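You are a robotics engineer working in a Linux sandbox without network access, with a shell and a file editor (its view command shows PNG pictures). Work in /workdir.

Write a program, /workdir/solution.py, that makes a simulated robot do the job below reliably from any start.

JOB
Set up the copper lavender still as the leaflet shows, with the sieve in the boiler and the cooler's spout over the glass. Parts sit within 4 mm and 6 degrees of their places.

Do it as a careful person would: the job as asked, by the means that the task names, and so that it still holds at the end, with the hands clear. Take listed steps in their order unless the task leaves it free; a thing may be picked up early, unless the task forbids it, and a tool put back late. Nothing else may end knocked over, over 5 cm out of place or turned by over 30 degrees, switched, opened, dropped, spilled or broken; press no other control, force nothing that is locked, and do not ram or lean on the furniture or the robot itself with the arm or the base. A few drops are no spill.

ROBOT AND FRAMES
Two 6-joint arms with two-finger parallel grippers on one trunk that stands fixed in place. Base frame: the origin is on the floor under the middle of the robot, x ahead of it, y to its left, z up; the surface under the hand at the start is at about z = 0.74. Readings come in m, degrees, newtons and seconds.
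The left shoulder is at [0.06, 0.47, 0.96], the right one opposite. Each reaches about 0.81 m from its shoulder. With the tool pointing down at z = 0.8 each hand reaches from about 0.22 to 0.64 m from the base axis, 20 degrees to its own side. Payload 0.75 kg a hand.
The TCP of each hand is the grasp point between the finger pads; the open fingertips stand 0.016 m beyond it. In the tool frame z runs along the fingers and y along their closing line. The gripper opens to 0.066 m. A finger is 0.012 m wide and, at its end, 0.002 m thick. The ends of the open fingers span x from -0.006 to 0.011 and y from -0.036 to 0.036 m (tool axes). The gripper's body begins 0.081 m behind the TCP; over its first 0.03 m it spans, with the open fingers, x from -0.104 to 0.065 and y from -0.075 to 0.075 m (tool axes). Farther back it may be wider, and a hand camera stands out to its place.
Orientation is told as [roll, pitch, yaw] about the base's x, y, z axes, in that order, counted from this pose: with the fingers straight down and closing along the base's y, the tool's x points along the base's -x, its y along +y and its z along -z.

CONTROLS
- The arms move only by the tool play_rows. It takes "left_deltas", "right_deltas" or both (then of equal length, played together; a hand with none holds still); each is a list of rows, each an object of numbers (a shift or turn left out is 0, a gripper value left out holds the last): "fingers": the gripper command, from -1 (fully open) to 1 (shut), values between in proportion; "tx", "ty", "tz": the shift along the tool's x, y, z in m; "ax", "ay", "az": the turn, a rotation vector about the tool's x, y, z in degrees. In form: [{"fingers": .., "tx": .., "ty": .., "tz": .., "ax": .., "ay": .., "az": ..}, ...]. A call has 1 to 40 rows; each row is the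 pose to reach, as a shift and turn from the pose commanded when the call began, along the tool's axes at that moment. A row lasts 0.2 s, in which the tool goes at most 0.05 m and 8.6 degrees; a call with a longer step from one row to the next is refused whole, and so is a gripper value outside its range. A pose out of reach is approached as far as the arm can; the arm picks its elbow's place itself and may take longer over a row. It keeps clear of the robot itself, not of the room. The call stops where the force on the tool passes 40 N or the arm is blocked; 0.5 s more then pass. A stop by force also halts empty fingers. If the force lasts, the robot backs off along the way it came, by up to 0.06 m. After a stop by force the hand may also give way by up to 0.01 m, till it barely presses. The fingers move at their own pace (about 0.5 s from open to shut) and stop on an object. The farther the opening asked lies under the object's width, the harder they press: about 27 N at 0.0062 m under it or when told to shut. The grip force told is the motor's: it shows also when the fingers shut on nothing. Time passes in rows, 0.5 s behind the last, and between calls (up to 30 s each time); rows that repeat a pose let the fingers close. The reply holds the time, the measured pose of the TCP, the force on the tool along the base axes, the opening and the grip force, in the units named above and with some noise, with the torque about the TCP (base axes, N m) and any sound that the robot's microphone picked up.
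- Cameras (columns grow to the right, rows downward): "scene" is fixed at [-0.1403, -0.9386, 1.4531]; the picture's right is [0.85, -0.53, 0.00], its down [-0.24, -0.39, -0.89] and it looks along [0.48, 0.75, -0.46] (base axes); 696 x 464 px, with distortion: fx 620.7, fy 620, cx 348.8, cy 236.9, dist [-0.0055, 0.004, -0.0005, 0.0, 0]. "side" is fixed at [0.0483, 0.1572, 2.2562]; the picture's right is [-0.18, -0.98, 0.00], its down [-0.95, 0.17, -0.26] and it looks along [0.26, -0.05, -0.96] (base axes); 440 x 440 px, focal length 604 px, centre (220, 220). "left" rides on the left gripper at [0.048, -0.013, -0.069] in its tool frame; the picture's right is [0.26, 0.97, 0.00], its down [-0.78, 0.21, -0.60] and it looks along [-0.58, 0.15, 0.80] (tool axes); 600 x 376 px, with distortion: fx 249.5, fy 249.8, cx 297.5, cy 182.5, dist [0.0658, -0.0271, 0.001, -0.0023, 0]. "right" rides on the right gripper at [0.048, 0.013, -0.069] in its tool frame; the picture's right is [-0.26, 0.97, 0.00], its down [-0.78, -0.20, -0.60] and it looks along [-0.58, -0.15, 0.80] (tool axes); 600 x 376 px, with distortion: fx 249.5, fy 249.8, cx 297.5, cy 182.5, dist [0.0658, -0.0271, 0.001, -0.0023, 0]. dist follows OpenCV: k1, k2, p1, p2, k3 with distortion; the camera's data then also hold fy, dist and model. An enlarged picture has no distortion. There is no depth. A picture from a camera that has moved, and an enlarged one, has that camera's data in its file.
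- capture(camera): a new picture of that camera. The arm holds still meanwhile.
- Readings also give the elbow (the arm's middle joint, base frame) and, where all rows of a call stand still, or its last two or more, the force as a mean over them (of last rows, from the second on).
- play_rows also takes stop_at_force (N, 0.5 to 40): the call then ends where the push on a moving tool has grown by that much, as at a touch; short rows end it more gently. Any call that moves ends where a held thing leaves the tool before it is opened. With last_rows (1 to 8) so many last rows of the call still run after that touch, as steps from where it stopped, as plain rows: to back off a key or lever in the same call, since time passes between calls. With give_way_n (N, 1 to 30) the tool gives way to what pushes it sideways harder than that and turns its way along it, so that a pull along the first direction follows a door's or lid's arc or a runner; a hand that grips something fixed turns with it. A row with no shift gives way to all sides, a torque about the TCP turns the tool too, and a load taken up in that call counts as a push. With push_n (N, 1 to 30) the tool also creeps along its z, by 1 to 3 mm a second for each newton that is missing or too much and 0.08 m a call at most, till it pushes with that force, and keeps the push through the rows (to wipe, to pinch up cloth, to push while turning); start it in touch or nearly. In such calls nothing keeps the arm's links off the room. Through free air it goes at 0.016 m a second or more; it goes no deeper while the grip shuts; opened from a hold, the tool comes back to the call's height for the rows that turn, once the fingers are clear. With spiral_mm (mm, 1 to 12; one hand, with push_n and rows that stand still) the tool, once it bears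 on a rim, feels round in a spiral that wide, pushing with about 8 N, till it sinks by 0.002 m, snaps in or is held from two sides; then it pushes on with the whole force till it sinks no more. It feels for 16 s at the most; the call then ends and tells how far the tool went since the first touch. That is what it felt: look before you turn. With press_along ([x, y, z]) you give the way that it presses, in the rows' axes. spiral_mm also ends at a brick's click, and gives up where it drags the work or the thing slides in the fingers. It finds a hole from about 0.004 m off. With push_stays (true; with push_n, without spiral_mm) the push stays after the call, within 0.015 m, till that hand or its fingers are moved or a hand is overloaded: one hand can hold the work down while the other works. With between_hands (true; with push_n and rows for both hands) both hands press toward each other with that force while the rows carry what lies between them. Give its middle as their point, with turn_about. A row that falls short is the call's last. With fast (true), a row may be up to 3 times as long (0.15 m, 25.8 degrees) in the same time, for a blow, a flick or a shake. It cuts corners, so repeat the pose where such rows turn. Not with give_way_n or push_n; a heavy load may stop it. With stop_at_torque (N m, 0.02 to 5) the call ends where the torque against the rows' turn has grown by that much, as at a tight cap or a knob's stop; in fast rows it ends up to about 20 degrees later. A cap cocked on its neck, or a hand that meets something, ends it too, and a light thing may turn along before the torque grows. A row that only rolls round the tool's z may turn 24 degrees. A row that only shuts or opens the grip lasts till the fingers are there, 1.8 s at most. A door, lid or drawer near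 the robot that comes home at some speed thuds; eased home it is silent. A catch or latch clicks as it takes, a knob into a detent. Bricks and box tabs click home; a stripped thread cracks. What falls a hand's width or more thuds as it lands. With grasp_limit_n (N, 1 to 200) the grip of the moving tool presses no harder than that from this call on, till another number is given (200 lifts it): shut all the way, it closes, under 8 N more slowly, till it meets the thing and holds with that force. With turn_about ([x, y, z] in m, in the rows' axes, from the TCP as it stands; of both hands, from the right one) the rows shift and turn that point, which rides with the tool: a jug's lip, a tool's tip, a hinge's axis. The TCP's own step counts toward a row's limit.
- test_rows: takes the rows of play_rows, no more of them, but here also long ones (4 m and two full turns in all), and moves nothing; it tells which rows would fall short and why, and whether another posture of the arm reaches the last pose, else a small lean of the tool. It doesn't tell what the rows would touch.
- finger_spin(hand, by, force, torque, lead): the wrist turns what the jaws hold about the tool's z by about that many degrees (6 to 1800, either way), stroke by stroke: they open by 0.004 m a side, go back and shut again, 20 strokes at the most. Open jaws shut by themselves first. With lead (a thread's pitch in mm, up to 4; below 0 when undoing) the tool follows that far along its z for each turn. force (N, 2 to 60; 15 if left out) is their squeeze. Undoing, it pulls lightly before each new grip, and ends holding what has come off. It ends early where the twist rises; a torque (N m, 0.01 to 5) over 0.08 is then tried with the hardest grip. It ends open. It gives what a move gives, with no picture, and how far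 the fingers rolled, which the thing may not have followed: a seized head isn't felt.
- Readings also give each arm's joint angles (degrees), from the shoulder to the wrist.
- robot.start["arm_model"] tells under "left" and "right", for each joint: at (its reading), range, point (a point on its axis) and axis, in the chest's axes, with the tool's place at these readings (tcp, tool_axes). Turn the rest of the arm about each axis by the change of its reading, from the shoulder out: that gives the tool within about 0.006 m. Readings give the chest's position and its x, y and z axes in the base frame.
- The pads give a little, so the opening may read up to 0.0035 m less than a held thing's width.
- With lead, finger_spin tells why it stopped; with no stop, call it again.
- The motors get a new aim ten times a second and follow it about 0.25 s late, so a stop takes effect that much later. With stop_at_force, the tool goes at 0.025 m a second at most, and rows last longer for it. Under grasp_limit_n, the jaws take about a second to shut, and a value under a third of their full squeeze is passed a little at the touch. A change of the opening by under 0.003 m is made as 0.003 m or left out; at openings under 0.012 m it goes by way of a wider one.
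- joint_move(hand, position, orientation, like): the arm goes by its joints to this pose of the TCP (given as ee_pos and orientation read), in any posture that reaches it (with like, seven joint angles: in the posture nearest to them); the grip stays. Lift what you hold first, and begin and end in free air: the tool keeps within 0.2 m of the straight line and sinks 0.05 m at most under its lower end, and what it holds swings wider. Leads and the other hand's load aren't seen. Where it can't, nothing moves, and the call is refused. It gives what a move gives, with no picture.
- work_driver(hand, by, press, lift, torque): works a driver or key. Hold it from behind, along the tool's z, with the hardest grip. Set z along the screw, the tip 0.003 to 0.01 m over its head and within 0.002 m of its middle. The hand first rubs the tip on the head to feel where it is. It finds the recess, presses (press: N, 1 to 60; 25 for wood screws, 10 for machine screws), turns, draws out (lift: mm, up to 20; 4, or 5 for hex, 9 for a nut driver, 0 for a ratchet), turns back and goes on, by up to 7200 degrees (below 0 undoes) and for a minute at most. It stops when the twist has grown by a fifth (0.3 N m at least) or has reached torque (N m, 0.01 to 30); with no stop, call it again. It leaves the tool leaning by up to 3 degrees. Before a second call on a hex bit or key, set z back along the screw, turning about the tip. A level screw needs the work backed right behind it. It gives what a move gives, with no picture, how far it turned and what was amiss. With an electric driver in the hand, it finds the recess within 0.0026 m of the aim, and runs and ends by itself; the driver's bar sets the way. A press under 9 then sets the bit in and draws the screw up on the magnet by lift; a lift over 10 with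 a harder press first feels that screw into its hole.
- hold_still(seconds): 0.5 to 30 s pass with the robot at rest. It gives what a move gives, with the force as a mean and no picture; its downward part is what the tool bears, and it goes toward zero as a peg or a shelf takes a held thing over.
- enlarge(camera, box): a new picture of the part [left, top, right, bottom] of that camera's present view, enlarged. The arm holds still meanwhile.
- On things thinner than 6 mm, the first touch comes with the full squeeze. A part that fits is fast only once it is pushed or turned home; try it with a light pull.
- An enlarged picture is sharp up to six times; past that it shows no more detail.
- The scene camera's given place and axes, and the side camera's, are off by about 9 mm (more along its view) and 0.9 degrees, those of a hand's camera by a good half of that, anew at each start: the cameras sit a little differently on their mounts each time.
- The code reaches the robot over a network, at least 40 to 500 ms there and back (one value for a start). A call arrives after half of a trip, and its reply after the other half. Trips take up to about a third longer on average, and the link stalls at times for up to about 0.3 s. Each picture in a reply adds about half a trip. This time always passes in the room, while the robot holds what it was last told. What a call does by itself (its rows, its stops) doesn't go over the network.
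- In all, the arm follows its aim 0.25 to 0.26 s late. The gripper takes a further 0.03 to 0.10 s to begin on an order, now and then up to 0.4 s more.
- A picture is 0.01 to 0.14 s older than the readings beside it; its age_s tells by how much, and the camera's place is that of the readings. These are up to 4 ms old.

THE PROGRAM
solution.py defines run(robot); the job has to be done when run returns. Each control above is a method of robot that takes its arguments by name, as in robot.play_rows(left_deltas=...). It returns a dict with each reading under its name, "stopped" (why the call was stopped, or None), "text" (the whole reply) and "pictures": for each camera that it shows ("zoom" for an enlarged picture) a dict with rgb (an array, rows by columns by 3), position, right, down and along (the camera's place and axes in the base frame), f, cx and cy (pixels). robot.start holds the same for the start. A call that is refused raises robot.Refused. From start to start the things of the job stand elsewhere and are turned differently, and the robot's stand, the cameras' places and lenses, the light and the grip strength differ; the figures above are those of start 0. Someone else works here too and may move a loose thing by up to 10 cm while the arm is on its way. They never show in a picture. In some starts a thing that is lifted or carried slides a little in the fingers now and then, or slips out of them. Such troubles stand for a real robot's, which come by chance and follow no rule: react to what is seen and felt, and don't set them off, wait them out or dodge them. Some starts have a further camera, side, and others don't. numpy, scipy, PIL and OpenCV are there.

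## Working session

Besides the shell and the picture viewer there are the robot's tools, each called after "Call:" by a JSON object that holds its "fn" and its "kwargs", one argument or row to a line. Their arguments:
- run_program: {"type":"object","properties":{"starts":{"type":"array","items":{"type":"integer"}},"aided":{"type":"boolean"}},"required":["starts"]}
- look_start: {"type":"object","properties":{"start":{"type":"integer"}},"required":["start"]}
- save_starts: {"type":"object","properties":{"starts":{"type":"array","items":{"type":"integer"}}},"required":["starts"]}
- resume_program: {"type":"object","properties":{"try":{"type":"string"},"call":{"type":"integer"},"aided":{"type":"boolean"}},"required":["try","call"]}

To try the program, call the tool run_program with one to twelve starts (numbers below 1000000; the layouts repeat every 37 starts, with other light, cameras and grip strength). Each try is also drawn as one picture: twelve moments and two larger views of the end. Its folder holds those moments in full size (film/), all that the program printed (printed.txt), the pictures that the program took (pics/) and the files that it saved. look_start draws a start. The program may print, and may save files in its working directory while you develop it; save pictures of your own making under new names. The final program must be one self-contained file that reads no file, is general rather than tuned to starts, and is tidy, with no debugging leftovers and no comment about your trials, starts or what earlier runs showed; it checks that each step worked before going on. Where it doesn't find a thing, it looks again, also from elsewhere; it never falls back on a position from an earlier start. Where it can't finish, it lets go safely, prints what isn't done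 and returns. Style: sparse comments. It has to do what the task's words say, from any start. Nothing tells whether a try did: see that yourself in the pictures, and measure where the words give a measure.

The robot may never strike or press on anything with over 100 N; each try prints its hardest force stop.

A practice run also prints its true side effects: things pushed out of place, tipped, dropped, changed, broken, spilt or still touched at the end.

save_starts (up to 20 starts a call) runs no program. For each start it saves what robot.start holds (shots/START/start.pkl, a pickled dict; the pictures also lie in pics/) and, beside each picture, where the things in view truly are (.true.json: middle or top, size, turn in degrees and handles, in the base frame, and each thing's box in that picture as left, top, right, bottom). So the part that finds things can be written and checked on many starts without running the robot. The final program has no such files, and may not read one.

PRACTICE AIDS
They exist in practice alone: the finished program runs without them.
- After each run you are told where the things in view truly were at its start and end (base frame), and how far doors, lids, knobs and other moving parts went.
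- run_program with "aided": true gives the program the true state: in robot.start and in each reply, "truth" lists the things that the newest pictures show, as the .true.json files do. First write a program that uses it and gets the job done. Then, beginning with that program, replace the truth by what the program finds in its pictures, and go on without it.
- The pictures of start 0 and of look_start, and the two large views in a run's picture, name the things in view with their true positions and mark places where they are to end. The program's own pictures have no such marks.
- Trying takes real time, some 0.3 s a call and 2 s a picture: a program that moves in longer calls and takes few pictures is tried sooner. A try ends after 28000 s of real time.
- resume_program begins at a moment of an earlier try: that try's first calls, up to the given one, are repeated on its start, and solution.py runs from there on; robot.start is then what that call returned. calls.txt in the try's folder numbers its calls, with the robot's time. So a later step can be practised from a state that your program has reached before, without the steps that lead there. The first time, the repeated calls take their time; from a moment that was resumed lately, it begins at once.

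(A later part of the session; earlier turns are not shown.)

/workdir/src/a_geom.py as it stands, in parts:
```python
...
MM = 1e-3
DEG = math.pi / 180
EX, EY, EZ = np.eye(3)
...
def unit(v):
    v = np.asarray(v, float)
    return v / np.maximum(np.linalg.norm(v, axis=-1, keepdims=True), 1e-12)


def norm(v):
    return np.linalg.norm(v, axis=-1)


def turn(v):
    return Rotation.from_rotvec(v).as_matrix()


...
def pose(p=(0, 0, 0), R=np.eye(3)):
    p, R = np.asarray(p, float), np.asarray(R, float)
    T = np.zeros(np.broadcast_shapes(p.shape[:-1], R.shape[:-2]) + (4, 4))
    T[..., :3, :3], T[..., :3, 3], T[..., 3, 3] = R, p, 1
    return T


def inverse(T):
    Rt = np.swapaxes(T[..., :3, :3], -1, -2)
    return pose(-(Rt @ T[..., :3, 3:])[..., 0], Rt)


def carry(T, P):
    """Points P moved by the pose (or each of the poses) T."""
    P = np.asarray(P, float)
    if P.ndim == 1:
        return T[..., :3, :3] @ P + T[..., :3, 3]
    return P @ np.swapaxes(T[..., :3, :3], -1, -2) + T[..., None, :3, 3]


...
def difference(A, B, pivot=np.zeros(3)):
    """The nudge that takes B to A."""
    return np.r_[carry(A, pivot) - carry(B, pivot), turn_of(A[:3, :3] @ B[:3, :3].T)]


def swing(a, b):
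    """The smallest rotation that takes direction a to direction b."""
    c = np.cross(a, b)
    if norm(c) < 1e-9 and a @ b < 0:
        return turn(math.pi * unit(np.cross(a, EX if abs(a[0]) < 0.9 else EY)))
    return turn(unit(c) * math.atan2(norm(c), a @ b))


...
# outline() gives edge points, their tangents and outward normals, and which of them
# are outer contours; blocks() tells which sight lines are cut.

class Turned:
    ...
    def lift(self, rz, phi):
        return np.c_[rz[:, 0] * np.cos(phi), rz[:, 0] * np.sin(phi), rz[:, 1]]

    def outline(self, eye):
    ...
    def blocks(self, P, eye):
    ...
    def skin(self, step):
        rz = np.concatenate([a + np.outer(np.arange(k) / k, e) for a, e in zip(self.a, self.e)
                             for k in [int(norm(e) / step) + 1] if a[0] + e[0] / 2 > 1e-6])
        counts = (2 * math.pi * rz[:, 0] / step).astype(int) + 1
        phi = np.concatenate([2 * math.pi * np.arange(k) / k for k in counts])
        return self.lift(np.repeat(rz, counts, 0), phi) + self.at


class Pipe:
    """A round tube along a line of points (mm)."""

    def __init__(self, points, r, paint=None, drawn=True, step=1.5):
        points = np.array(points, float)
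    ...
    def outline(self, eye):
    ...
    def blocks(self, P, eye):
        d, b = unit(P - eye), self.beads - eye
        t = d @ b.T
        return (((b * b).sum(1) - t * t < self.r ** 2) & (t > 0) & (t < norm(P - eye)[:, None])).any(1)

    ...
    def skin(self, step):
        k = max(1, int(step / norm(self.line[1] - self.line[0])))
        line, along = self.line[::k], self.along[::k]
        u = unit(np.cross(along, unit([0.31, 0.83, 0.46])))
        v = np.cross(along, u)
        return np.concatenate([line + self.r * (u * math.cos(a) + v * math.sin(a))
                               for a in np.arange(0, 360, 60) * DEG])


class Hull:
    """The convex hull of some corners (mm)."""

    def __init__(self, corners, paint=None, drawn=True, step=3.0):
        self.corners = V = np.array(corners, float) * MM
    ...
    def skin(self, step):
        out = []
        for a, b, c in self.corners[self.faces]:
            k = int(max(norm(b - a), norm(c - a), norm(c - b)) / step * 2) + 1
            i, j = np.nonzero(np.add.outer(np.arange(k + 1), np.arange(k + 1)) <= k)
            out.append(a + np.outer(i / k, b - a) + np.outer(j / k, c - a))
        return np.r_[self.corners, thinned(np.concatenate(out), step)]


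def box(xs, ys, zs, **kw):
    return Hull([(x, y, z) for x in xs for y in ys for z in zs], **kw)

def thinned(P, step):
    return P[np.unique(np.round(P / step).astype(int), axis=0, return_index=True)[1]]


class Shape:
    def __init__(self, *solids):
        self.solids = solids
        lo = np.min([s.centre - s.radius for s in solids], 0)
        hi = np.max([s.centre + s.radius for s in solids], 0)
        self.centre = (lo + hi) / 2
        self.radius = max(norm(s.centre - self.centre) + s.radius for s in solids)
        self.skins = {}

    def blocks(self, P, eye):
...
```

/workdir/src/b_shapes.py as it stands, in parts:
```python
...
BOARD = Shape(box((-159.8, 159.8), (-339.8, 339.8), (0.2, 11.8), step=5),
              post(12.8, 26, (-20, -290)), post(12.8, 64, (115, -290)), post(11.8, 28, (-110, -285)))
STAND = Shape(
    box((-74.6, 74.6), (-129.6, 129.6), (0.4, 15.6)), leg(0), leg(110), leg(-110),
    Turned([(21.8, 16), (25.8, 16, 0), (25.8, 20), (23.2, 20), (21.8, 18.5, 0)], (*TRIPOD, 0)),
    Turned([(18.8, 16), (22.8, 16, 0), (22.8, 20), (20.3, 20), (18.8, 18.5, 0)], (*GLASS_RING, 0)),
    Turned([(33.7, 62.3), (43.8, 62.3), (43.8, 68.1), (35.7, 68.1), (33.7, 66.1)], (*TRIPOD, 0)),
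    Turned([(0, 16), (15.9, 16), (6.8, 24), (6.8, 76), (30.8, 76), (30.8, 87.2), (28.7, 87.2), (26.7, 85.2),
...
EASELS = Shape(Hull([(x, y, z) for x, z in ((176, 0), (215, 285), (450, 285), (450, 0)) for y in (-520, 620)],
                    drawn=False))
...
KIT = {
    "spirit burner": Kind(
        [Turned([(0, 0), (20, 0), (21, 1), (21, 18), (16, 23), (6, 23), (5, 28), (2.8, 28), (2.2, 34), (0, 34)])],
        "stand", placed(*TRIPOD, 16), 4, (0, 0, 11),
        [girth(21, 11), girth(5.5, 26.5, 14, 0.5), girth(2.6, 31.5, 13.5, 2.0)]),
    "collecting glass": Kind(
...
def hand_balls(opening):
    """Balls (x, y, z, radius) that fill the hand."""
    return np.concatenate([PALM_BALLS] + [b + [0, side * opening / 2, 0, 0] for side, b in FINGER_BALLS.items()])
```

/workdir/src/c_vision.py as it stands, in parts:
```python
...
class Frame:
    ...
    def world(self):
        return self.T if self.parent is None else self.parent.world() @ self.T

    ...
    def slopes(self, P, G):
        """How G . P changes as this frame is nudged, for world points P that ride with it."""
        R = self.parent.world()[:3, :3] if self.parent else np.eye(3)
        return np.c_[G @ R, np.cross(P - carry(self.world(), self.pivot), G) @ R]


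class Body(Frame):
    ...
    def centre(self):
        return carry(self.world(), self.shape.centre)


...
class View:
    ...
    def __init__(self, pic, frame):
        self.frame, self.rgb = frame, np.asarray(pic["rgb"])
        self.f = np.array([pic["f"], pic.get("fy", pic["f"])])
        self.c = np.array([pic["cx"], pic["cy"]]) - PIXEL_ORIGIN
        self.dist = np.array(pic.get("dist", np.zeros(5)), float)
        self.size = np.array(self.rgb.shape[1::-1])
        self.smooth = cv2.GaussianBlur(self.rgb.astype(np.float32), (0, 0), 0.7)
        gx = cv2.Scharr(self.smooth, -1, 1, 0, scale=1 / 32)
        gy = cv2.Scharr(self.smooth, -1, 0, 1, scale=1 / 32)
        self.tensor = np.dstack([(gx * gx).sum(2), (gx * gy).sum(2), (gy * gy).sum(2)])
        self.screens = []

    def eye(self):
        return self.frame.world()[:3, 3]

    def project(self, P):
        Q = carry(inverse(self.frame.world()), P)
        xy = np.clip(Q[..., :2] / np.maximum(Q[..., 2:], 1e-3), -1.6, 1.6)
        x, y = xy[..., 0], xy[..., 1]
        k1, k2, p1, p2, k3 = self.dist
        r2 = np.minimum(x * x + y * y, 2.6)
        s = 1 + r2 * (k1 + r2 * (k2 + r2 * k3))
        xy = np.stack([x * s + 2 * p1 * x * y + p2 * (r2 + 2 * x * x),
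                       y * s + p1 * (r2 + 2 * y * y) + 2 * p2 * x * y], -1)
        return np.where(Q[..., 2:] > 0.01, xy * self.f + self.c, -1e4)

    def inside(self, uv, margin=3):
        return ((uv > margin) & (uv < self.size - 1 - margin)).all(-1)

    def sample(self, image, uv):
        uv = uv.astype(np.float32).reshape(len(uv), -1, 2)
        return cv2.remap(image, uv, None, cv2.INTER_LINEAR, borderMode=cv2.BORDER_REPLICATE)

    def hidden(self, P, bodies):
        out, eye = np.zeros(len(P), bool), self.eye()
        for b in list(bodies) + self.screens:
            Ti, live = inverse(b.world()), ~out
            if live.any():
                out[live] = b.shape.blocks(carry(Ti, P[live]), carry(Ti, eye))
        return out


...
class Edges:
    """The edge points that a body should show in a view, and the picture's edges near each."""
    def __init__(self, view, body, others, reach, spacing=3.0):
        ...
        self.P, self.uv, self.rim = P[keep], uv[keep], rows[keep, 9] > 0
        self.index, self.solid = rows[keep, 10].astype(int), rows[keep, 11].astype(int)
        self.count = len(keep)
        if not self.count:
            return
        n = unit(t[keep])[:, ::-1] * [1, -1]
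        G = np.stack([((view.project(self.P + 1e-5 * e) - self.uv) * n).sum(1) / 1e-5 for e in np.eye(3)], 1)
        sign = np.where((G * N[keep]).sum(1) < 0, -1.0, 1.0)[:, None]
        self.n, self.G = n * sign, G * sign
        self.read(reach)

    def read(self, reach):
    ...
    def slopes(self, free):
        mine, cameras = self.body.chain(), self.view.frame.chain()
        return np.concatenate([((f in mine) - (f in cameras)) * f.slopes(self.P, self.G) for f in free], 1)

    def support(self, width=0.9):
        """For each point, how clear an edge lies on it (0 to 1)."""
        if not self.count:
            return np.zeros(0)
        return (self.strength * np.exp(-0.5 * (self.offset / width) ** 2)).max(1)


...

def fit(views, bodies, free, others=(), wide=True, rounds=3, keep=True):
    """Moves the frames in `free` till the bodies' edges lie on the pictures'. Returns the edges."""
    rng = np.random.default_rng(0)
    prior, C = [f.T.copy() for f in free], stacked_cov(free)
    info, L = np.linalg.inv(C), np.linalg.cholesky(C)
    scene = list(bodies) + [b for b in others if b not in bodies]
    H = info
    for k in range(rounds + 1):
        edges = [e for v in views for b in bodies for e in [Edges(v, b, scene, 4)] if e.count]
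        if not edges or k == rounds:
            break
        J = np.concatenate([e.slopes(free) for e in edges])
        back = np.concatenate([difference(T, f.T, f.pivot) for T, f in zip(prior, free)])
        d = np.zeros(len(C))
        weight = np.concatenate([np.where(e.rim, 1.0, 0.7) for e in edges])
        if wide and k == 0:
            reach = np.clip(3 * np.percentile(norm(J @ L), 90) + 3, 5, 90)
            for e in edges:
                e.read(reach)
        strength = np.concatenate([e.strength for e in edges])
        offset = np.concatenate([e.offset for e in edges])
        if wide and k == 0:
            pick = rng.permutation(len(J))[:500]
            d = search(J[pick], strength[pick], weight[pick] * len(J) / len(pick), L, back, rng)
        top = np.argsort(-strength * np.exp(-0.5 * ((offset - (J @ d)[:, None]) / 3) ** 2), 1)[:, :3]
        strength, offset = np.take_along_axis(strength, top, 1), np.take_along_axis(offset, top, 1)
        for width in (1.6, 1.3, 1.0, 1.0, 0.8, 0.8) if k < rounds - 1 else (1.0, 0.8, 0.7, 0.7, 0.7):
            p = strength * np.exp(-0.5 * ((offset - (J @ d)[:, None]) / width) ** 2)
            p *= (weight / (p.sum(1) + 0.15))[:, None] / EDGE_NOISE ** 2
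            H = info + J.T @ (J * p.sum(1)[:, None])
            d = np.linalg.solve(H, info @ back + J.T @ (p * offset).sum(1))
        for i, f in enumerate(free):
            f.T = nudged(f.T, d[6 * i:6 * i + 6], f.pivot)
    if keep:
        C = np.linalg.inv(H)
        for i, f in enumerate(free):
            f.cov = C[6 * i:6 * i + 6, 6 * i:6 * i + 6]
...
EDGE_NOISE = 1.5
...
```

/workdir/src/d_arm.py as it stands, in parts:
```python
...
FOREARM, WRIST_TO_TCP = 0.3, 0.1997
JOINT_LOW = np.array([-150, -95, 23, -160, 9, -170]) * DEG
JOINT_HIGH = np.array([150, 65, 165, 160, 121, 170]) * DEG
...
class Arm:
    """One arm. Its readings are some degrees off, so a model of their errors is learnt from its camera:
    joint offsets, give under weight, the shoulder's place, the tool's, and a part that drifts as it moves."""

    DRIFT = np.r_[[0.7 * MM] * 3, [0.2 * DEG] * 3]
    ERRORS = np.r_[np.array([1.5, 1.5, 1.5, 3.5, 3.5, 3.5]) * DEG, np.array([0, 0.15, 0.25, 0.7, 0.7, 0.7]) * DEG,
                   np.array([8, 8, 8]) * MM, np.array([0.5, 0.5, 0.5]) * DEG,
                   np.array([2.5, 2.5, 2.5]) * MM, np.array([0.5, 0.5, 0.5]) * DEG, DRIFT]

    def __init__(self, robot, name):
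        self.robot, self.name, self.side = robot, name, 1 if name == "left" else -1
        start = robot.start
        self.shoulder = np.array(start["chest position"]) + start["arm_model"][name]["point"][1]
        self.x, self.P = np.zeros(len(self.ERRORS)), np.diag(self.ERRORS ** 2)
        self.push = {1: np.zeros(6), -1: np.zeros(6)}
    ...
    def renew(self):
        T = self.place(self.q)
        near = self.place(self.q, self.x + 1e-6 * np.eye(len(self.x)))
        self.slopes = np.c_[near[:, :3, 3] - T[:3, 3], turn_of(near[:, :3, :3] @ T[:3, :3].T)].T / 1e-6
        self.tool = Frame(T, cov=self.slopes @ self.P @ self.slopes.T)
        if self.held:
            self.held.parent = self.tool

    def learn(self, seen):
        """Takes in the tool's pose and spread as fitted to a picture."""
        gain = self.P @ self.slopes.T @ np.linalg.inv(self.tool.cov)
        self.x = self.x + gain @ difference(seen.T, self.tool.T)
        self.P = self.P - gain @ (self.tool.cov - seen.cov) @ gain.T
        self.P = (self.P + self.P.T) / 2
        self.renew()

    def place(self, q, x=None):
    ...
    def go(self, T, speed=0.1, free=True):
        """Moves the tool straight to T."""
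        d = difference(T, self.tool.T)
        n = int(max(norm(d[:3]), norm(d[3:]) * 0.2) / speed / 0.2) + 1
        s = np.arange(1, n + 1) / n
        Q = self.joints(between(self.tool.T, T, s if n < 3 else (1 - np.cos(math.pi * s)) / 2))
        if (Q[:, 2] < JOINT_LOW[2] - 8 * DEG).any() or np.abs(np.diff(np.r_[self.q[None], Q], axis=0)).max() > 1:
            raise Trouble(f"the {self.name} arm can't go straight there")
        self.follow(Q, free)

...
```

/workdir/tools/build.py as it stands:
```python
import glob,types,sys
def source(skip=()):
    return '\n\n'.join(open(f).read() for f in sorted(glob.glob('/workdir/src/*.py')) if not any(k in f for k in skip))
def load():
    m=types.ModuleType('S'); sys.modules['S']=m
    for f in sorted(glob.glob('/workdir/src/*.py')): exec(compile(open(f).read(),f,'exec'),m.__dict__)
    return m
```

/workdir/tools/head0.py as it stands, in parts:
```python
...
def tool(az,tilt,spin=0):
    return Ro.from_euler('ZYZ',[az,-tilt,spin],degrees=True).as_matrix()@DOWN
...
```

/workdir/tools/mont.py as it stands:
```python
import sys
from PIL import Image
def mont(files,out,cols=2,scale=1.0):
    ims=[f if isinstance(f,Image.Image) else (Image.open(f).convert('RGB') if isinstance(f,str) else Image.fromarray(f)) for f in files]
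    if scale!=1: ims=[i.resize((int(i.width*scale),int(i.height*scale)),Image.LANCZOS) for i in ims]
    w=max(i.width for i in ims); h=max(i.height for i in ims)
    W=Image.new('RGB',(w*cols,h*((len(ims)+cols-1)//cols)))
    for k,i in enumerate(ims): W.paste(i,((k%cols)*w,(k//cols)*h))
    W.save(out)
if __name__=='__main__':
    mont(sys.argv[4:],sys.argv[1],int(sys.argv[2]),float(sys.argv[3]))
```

Call:
{"fn": "run_program", "kwargs": {
  "starts": [0],
  "aided": true
}}

```text
start 0: the program ran to its end; ended at 33 s after 24 calls; force stops 0; side effects: none; picture: runs/009_start0/film.png
truly, at the start (base frame, m): spirit burner middle [0.444, 0.043, 0.769], turned -78.0 degrees; boiler middle [0.645, 0.255, 0.784], turned -90.0 degrees; sieve middle [0.363, 0.164, 0.757], turned -142.0 degrees; column middle [0.64, 0.16, 0.775], turned 109.0 degrees; onion head middle [0.532, 0.291, 0.782], turned 179.0 degrees; cooler middle [0.647, -0.21, 0.788], turned -90.0 degrees; cooling coil middle [0.562, -0.248, 0.799], turned 35.0 degrees; swan neck middle [0.598, -0.31, 0.802], turned -180.0 degrees; thermometer middle [0.443, -0.141, 0.765], turned -46.0 degrees; collecting glass middle [0.47, -0.296, 0.776], turned -168.0 degrees; still stand middle [0.56, -0.02, 0.795], turned -90.0 degrees; lavender still board middle [0.55, -0.02, 0.772], turned -90.0 degrees
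truly, at the end (base frame, m): spirit burner middle [0.444, 0.043, 0.769], turned -78.0 degrees; boiler middle [0.645, 0.255, 0.784], turned -90.0 degrees; sieve middle [0.363, 0.164, 0.757], turned -142.0 degrees; column middle [0.64, 0.16, 0.775], turned 109.0 degrees; onion head middle [0.532, 0.291, 0.782], turned 179.0 degrees; cooler middle [0.647, -0.21, 0.788], turned -90.0 degrees; cooling coil middle [0.562, -0.248, 0.799], turned 35.0 degrees; swan neck middle [0.598, -0.31, 0.802], turned -180.0 degrees; thermometer middle [0.443, -0.141, 0.765], turned -46.0 degrees; collecting glass middle [0.47, -0.296, 0.776], turned -168.0 degrees; still stand middle [0.56, -0.02, 0.795], turned -90.0 degrees; lavender still board middle [0.55, -0.02, 0.772], turned -90.0 degrees; carton leaflet middle [0.826, -0.22, 0.873], turned 90.0 degrees; thyme tin middle [0.995, -0.02, 0.765], turned 90.0 degrees; brown carton back top flap middle [0.979, -0.185, 0.751], turned to 0.0 degrees (shut 90.0, open 0.0); lavender still leaflet middle [0.824, 0.297, 0.873], turned -90.0 degrees
truly, parts that move: brown carton back top flap turns from 90 (shut) to 0 (open) degrees: 0 at the start, 0 to 0 on the way, 0 at the end
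[41.4 50.  53.6] [42.  50.4 54. ] [ -0.8  -2.3 -10.7  -0.9   1.1  -0.1] 9.8
[44.4 44.  56.6] [45.  44.6 56.9] [ -1.1  -2.7 -11.8  -0.9   1.2  -0.1] 10.9
[47.4 38.  59.6] [48.1 38.4 60. ] [ -0.8  -2.2 -11.9  -0.9   1.2  -0.1] 12.1
[49.4 34.  61.6] [49.8 35.  61.7] [ -1.4  -2.5 -11.6  -0.9   1.1  -0.1] 13.4
[50.9 31.  63.1] [51.3 32.2 63.1] [ -1.3  -2.4 -12.4  -0.9   1.2  -0.1] 14.6
[52.4 28.  64.6] [52.8 28.9 64.7] [ -0.9  -1.9 -11.7  -0.9   1.1  -0.1] 15.8
[53.9 25.  66.1] [54.4 25.9 66.2] [ -0.8  -1.9 -12.1  -0.9   1.1   0. ] 16.9
[55.4 22.  67.6] [55.3 23.9 67.1] [ -0.9  -1.9 -11.2  -0.8   1.    0. ] 18.1
[56.9 19.  69.1] [57.1 20.6 68.8] [ -0.5  -1.9 -12.   -0.8   1.    0. ] 19.3
[58.4 16.  70.6] [57.8 19.1 69.5] [ -0.7  -2.  -11.7  -0.8   1.    0. ] 20.5
[59.9 13.  72.1] [59.2 16.2 70.9] [ -0.7  -1.4 -11.4  -0.8   0.9   0. ] 21.7
[58.4 16.  70.6] [59.2 16.2 70.9] [ -0.2  -1.2 -11.4  -0.8   0.9   0. ] 22.8
[55.4 22.  67.6] [57.8 22.2 67.9] [  0.1  -1.  -30.6  -1.7   2.2   0. ] 24.0
[52.4 28.  64.6] [55.1 27.8 65.1] [  0.2  -1.  -32.2  -1.7   2.5   0. ] 25.2
[49.4 34.  61.6] [52. 34. 62.] [ -0.1  -1.2 -31.   -1.7   2.4   0. ] 26.4
[46.4 40.  58.6] [48.8 40.2 58.9] [ -0.7  -1.5 -30.1  -1.7   2.4   0. ] 27.6
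[41.4 50.  53.6] [43.9 49.9 54.1] [ -0.4  -1.3 -28.4  -1.6   2.3  -0. ] 28.8
j [49.4 34.  61.6] [49.8 35.  61.6]
j [52.4 28.  64.6] [52.7 29.3 64.5]
j [55.4 22.  67.6] [56.1 23.  67.8]
j [58.4 16.  70.6] [58.3 18.2 69.9]
```

```bash
cd /workdir; python - <<'E'
s=open('src/d_arm.py').read()
s=s.replace("JOINT_LOW = np.array([-150, -95, 23, -160, 9, -170])","JOINT_LOW = np.array([-150, -95, 37, -160, 9, -170])")
s=s.replace("(Q[:, 2] < JOINT_LOW[2] - 8 * DEG).any()","(Q[:, 2] < 16 * DEG).any()")
s=s.replace("""    ERRORS = np.r_[np.array([1.5, 1.5, 1.5, 3.5, 3.5, 3.5]) * DEG,""","""    ERRORS = np.r_[np.array([3.5, 1.5, 1.5, 3.5, 3.5, 3.5]) * DEG,""").replace("np.array([8, 8, 8]) * MM","np.array([40, 40, 7]) * MM")
s=s.replace("""        gain = self.P @ self.slopes.T @ np.linalg.inv(self.tool.cov)
        self.x = self.x + gain @ difference(seen.T, self.tool.T)
        self.P = self.P - gain @ (self.tool.cov - seen.cov) @ gain.T
        self.P = (self.P + self.P.T) / 2
        self.renew()
""","""        before = self.x
        for _ in range(3):
            gain = self.P @ self.slopes.T @ np.linalg.inv(self.tool.cov)
            self.x = before + gain @ (difference(seen.T, self.tool.T) + self.slopes @ (self.x - before))
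            rest = np.eye(len(before)) - gain @ self.slopes
            self.renew()
        self.P = rest @ self.P @ rest.T + gain @ seen.cov @ gain.T
        self.renew()
""")
open('src/d_arm.py','w').write(s)
s=open('src/c_vision.py').read()
s=s.replace("""        self.screens = []

    def eye""","""        self.screens, self.ridges, self.fields = [], None, {}

    def eye""")
s=s.replace("def fit(views, bodies, free, others=(), wide=True, rounds=3, keep=True):","def fit(views, bodies, free, others=(), wide=True, rounds=3, keep=True, guess=()):")
s=s.replace("""    info, L = np.linalg.inv(C), np.linalg.cholesky(C)
""","""    info, L = np.linalg.inv(C), np.linalg.cholesky(C)
    for f, T in zip(free, guess):
        f.T = T
""")
s=s.replace("""        edges = [e for v in views for b in bodies for e in [Edges(v, b, scene, 4)] if e.count]
""","""        edges = [e for v in views for b in bodies if v.faces(b) for e in [Edges(v, b, scene, 4)] if e.count]
""")
s=s.replace("""    def sample(self, image, uv):""","""    def faces(self, body):
        \"\"\"Whether some of the body may lie in the picture.\"\"\"
        c = carry(inverse(self.frame.world()), body.centre())
        low, high = -self.c / self.f, (self.size - self.c) / self.f
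        sides = unit([(1, 0, -low[0]), (0, 1, -low[1]), (-1, 0, high[0]), (0, -1, high[1])])
        return (sides @ c > -body.shape.radius).all()

    def sample(self, image, uv):""")
s=s.replace("""            Ti, live = inverse(b.world()), ~out
            if live.any():
                out[live]""","""            live = ~out
            if live.any() and self.faces(b):
                Ti = inverse(b.world())
                out[live]""")
s=s.replace("""        self.n, self.G = n * sign, G * sign
""","""        self.n, self.G = n * sign, G * sign
        self.blur = np.hypot(1, 0.2 * MM * norm(G))[:, None]
""")
s=s.replace("np.exp(-0.5 * (self.offset / width) ** 2)).max(1)","np.exp(-0.5 * (self.offset / self.blur / width) ** 2)).max(1)")
s=s.replace("""        weight = np.concatenate([np.where(e.rim, 1.0, 0.7) for e in edges])
""","""        weight = np.concatenate([np.where(e.rim, 1.0, 0.7) for e in edges])
        blur = np.concatenate([e.blur for e in edges])
""")
s=s.replace("""            p = strength * np.exp(-0.5 * ((offset - (J @ d)[:, None]) / width) ** 2)
            p *= (weight / (p.sum(1) + 0.15))[:, None] / EDGE_NOISE ** 2""","""            p = strength * np.exp(-0.5 * ((offset - (J @ d)[:, None]) / blur / width) ** 2)
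            p *= (weight / (p.sum(1) + 0.15))[:, None] / (EDGE_NOISE * blur) ** 2""")
open('src/c_vision.py','w').write(s)
s=open('src/a_geom.py').read()
s=s.replace("        self.skins = {}\n","        self.skins, self.sketches = {}, {}\n")
s=s.replace("""        lo = np.min([s.centre - s.radius for s in solids], 0)
        hi = np.max([s.centre + s.radius for s in solids], 0)
        self.centre = (lo + hi) / 2
        self.radius = max(norm(s.centre - self.centre) + s.radius for s in solids)
        self.skins, self.sketches = {}, {}
""","""        self.skins, self.sketches = {}, {}
        P = self.skin(max(0.005, max(s.radius for s in solids) / 8))
        self.low, self.high = P.min(0), P.max(0)
        self.centre = (self.low + self.high) / 2
        self.radius = norm(P - self.centre).max() + MM
        self.corners = thinned(P[ConvexHull(P).vertices], 0.005)
""")
open('src/a_geom.py','w').write(s)
E
cat > src/c_wfind.py <<'E'
# ---------------------------------------------------------------- finding shapes anywhere in pictures

def sphere(n):
    z = 1 - (2 * np.arange(n) + 1) / n
    a = np.arange(n) * math.pi * (3 - math.sqrt(5))
    return np.c_[np.sqrt(1 - z * z) * np.cos(a), np.sqrt(1 - z * z) * np.sin(a), z]


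SIGHTS = sphere(260)
SLANTS = 8


def sketch(shape, k):
    """Some edge points and their tangents, as seen from the direction SIGHTS[k]."""
    if k not in shape.sketches:
        eye = shape.centre + SIGHTS[k] * 0.4
        P, D, N, rim, ok = (np.concatenate(x) for x in zip(*[s.outline(eye) for s in shape.solids if s.drawn]))
        ok = np.nonzero(ok & (norm(np.cross(D, SIGHTS[k])) > 0.2))[0]
        ok = ok[~shape.blocks(P[ok] + 0.3 * MM * N[ok] + 1.2 * MM * SIGHTS[k], eye)]
        ok = ok[np.argsort(~rim[ok], kind="stable")]
        cells = np.round(P[ok] @ swing(EZ, SIGHTS[k])[:, :2] / (2.5 * MM)).astype(int) @ [1, 4096]
        ok = np.sort(ok[np.unique(cells, return_index=True)[1]])
        ok = np.repeat(ok, 1 + rim[ok])
        ok = ok[np.linspace(0, len(ok) - 1, 48).astype(int)]
        shape.sketches[k] = np.r_[P[ok], D[ok]].astype(np.float32)
    return shape.sketches[k]


def silhouette(view, body, image, value, grow):
    W = body.world()
    for solid in body.shape.solids:
        pieces = solid.pieces() if view.faces(body) else []
        for P in pieces:
            uv = view.project(carry(W, P))
            uv = uv[uv[:, 0] > -9e3]
            if len(uv) > 2:
                hull = cv2.convexHull(np.round(uv).astype(np.int32))
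                cv2.fillConvexPoly(image, hull, value)
                cv2.polylines(image, [hull], True, value, grow)


class EdgeMap:
    """A view's edges by slant, without those that known things account for."""

    def __init__(self, view, distance, backdrop=(), covers=()):
        self.view, self.scale = view, view.f[0] / distance
        xx, xy, yy = np.moveaxis(view.tensor, 2, 0)
        slant = 0.5 * np.arctan2(2 * xy, xx - yy)
        b = np.sqrt((xx + yy) / 2 + np.hypot((xx - yy) / 2, xy))
        grid = np.dstack(np.meshgrid(*map(np.arange, view.size)))
        step = np.dstack([np.cos(slant), np.sin(slant)])
        a, c = view.sample(b, grid - step), view.sample(b, grid + step)
        bend = np.maximum(2 * b - a - c, 0)
        strength = ((b >= a) & (b >= c)) * b * b / (b * b + 50) * bend / (bend + 0.6)
        for body in backdrop:
            edges = Edges(view, body, backdrop, 1, 1.5)
            for uv in np.round(edges.uv).astype(int):
                cv2.circle(strength, tuple(uv.tolist()), 2, 0, -1)
        self.open = np.ones(b.shape, np.float32)
        for body in list(covers) + view.screens:
            silhouette(view, body, self.open, 0, 4)
        self.open[[0, -1]] = self.open[:, [0, -1]] = 0
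        self.strength = (strength * self.open).astype(np.float32)
        self.layers = [self.strength * np.cos(slant - math.pi * (k / SLANTS + 0.5)) ** 12 for k in range(SLANTS)]
        self.fields = {}

    def field(self, slack):
        """Per slant, how much better than chance an edge within `slack` of each pixel is."""
        if slack not in self.fields:
            r = max(slack * self.scale, 1.0)
            disc = cv2.getStructuringElement(cv2.MORPH_ELLIPSE, (2 * int(r * 0.8 + 0.5) + 1,) * 2)
            near = [cv2.GaussianBlur(cv2.dilate(layer, disc), (0, 0), r / 2) for layer in self.layers]
            chance = cv2.blur(sum(near) / SLANTS, (int(2 * r + 0.012 * self.scale),) * 2)
            self.fields[slack] = ((np.array(near) - 0.7 * chance) * self.open).astype(np.float32)
        return self.fields[slack]

    def pixels(self, uv):
        x, y = np.moveaxis(np.clip(uv + 0.5, 0, self.view.size - 1).astype(np.int32), -1, 0)
        return y, x

    def match(self, shape, T, slack):
        """For each pose: the summed response of the shape's sketch, and how much of it is in sight."""
        view, out = self.view, np.zeros((2, len(T)))
        live = np.nonzero(view.inside(view.project(carry(T, shape.centre)), -0.5 * shape.radius * self.scale))[0]
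        for rows in np.array_split(live, len(live) // 1500 + 1) if len(live) else []:
            M = (inverse(view.frame.world()) @ T[rows]).astype(np.float32)
            sights, which = np.unique(((inverse(M)[:, :3, 3] - shape.centre) @ SIGHTS.T).argmax(1), return_inverse=True)
            Q = np.array([sketch(shape, k) for k in sights])[which] @ np.swapaxes(M[:, :3, :3], 1, 2)
            P, D = Q[:, :48] + M[:, None, :3, 3], Q[:, 48:]
            xy = P[..., :2] / np.maximum(P[..., 2:], 1e-3)
            t = D[..., :2] - xy * D[..., 2:]
            k = np.rint(np.arctan2(t[..., 1], t[..., 0]) * (SLANTS / math.pi)).astype(np.int32) % SLANTS
            y, x = self.pixels(view.on_picture(xy))
            out[:, rows] = self.field(slack)[k, y, x].mean(1), self.open[y, x].mean(1)
        return out


def likeness(maps, shape, T, slack):
    response, seen = sum(m.match(shape, T, slack) for m in maps)
    return response / (seen + 0.25 + 0.05 * len(maps))


def jittered(T, copies, deviation, pivot, rng):
    T = np.repeat(T, copies, 0)
    d = rng.standard_normal((len(T), 6)) * deviation
    d[::copies] = 0
    R = turn(d[:, 3:]) @ T[:, :3, :3]
    return pose(carry(T, pivot) + d[:, :3] - R @ pivot, R)


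def distinct(T, score, shape, cell, most, round=False):
    """The best poses, at most one from each cell of places and turns."""
    order = np.argsort(-score)[:60 * most]
    axes = T[order, :3, 2] if round else np.c_[T[order, :3, 2], T[order, :3, 0]]
    key = np.c_[carry(T[order], shape.centre) / cell, axes * 1.5]
    return order[np.sort(np.unique(np.round(key), axis=0, return_index=True)[1])[:most]]


def hunt(maps, shape, T, slacks, rng, round=False, weights=np.ones(6), most=80):
    """Narrows many guessed poses down to the likeliest few."""
    for slack, finer in zip(slacks, slacks[1:] + slacks[-1:]):
        T = T[distinct(T, likeness(maps, shape, T, slack), shape, 0.015, most, round)]
        for size in (0.7, 0.4):
            T = jittered(T, 24, np.r_[[slack] * 3, [slack / shape.radius] * 3] * size * weights, shape.centre, rng)
            score = likeness(maps, shape, T, finer).reshape(-1, 24)
            T = T[score.argmax(1) + 24 * np.arange(len(score))]
        most //= 2
    score = score.max(1)
    best = distinct(T, score, shape, 0.02, most, round)
    return T[best], score[best]
E
python - <<'E'
s=open('/workdir/src/c_vision.py').read()
old=s[s.index("    def project(self, P):"):s.index("    def inside(")]
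new='''    def project(self, P):
        Q = carry(inverse(self.frame.world()), P)
        return np.where(Q[..., 2:] > 0.01, self.on_picture(Q[..., :2] / np.maximum(Q[..., 2:], 1e-3)), -1e4)

    def on_picture(self, xy):
        if self.dist.any():
            x, y = xy[..., 0], xy[..., 1]
            k1, k2, p1, p2, k3 = self.dist.tolist()
            r2 = np.minimum(x * x + y * y, 2.6)
            s = 1 + r2 * (k1 + r2 * (k2 + r2 * k3))
            xy = np.stack([x * s + 2 * p1 * x * y + p2 * r2 * (1 + 2 * x * x / (x * x + y * y + 1e-9)),
                           y * s + 2 * p2 * x * y + p1 * r2 * (1 + 2 * y * y / (x * x + y * y + 1e-9))], -1)
        return np.clip(xy * self.f + self.c, -8e3, 8e3)

'''
new=new.replace("p2 * r2 * (1 + 2 * x * x / (x * x + y * y + 1e-9))","p2 * (r2 + 2 * x * x)").replace("p1 * r2 * (1 + 2 * y * y / (x * x + y * y + 1e-9))","p1 * (r2 + 2 * y * y)").replace("x, y = xy[..., 0], xy[..., 1]","x, y = np.moveaxis(xy / np.maximum(norm(xy)[..., None] / 4, 1), -1, 0)")
s=s.replace(old,new).replace("self.screens, self.ridges, self.fields = [], None, {}","self.screens = []")
open('/workdir/src/c_vision.py','w').write(s)
s=open('/workdir/src/a_geom.py').read()
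s=s.replace('''        return self.lift(np.repeat(rz, counts, 0), phi) + self.at

''','''        return self.lift(np.repeat(rz, counts, 0), phi) + self.at

    def pieces(self):
        phi = np.tile(np.arange(0, 360, 15) * DEG, 2)
        return [self.lift(np.repeat([a, a + e], 24, 0), phi) + self.at for a, e in zip(self.a, self.e)]

''')
s=s.replace('''                               for a in np.arange(0, 360, 60) * DEG])

''','''                               for a in np.arange(0, 360, 60) * DEG])

    def pieces(self):
        rings = np.swapaxes(self.skin(0.006).reshape(6, -1, 3), 0, 1)
        return [np.r_[a, b] for a, b in zip(rings, rings[1:])]

''')
s=s.replace('''        return np.r_[self.corners, thinned(np.concatenate(out), step)]
''','''        return np.r_[self.corners, thinned(np.concatenate(out), step)]

    def pieces(self):
        return [self.skin(self.radius / 2)]
''')
s=s.replace('''# are outer contours; blocks() tells which sight lines are cut.''','''# are outer contours; blocks() tells which sight lines are cut; pieces() gives convex
# clouds of points that together cover the solid.''')
open('/workdir/src/a_geom.py','w').write(s)
E
cd tools; time python -c "
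from dev import *
for n,k in KIT.items(): print(n,k.shape.centre,k.shape.radius,len(k.shape.corners))
print(BOARD.radius,STAND.radius,EASELS.radius,len(hand_balls(.05)))"
```

```text
spirit burner [0.0001 0.     0.017 ] 0.027456884971779276 79
collecting glass [0.0001 0.     0.024 ] 0.031049903042191802 46
boiler [0.     0.     0.0321] 0.04864460058167891 331
sieve [ 0.0001 -0.      0.0169] 0.028651954694888866 76
column [0.     0.     0.0231] 0.037112913202897384 136
onion head [0.     0.     0.0301] 0.03828283787481849 211
cooler [0.0124 0.     0.0361] 0.05377847436564395 73
cooling coil [ 0.0001 -0.      0.0471] 0.05230450599943463 128
swan neck [0.0675 0.     0.048 ] 0.08797413408594536 44
thermometer [0.0001 0.     0.0131] 0.02028749718393624 45
0.3778523450902223 0.15670767482690118 0.6043036134484859 262
real	0m0.385s
user	0m0.481s
sys	0m0.055s
```

```bash
cd /workdir; ls; wc -l src/*.py tools/*.py; ls runs | tail -20
```

```text
pics
runs
shots
solution.py
src
start0
tools
view
  308 src/a_geom.py
  144 src/b_shapes.py
  250 src/c_vision.py
  130 src/c_wfind.py
  211 src/d_arm.py
    7 tools/build.py
   17 tools/cal1.py
   38 tools/dev.py
   31 tools/errmodel.py
   12 tools/f1.py
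   45 tools/f2.py
   10 tools/f3.py
   12 tools/fing.py
   26 tools/handdata.py
   20 tools/head0.py
   18 tools/kin0.py
   22 tools/l1.py
   16 tools/l2.py
    6 tools/l3.py
    9 tools/l4.py
   12 tools/m1.py
   23 tools/m2.py
   15 tools/mk.py
  138 tools/modelfit.py
   11 tools/mont.py
   21 tools/n1.py
   12 tools/r1.py
   16 tools/r2.py
   22 tools/s1.py
   17 tools/s2.py
   15 tools/spec0.py
   29 tools/spec1.py
   15 tools/spec2.py
   30 tools/spec3.py
    9 tools/truth.py
   15 tools/x1.py
   16 tools/x2.py
   16 tools/x3.py
   20 tools/zooms.py
 1784 total
003_start0
004_start0
005_start0
005_start15
005_start19
005_start2
005_start27
005_start8
006_start0
006_start12
006_start5
007_start0
007_start5
008_start0
008_start5
009_start0
```

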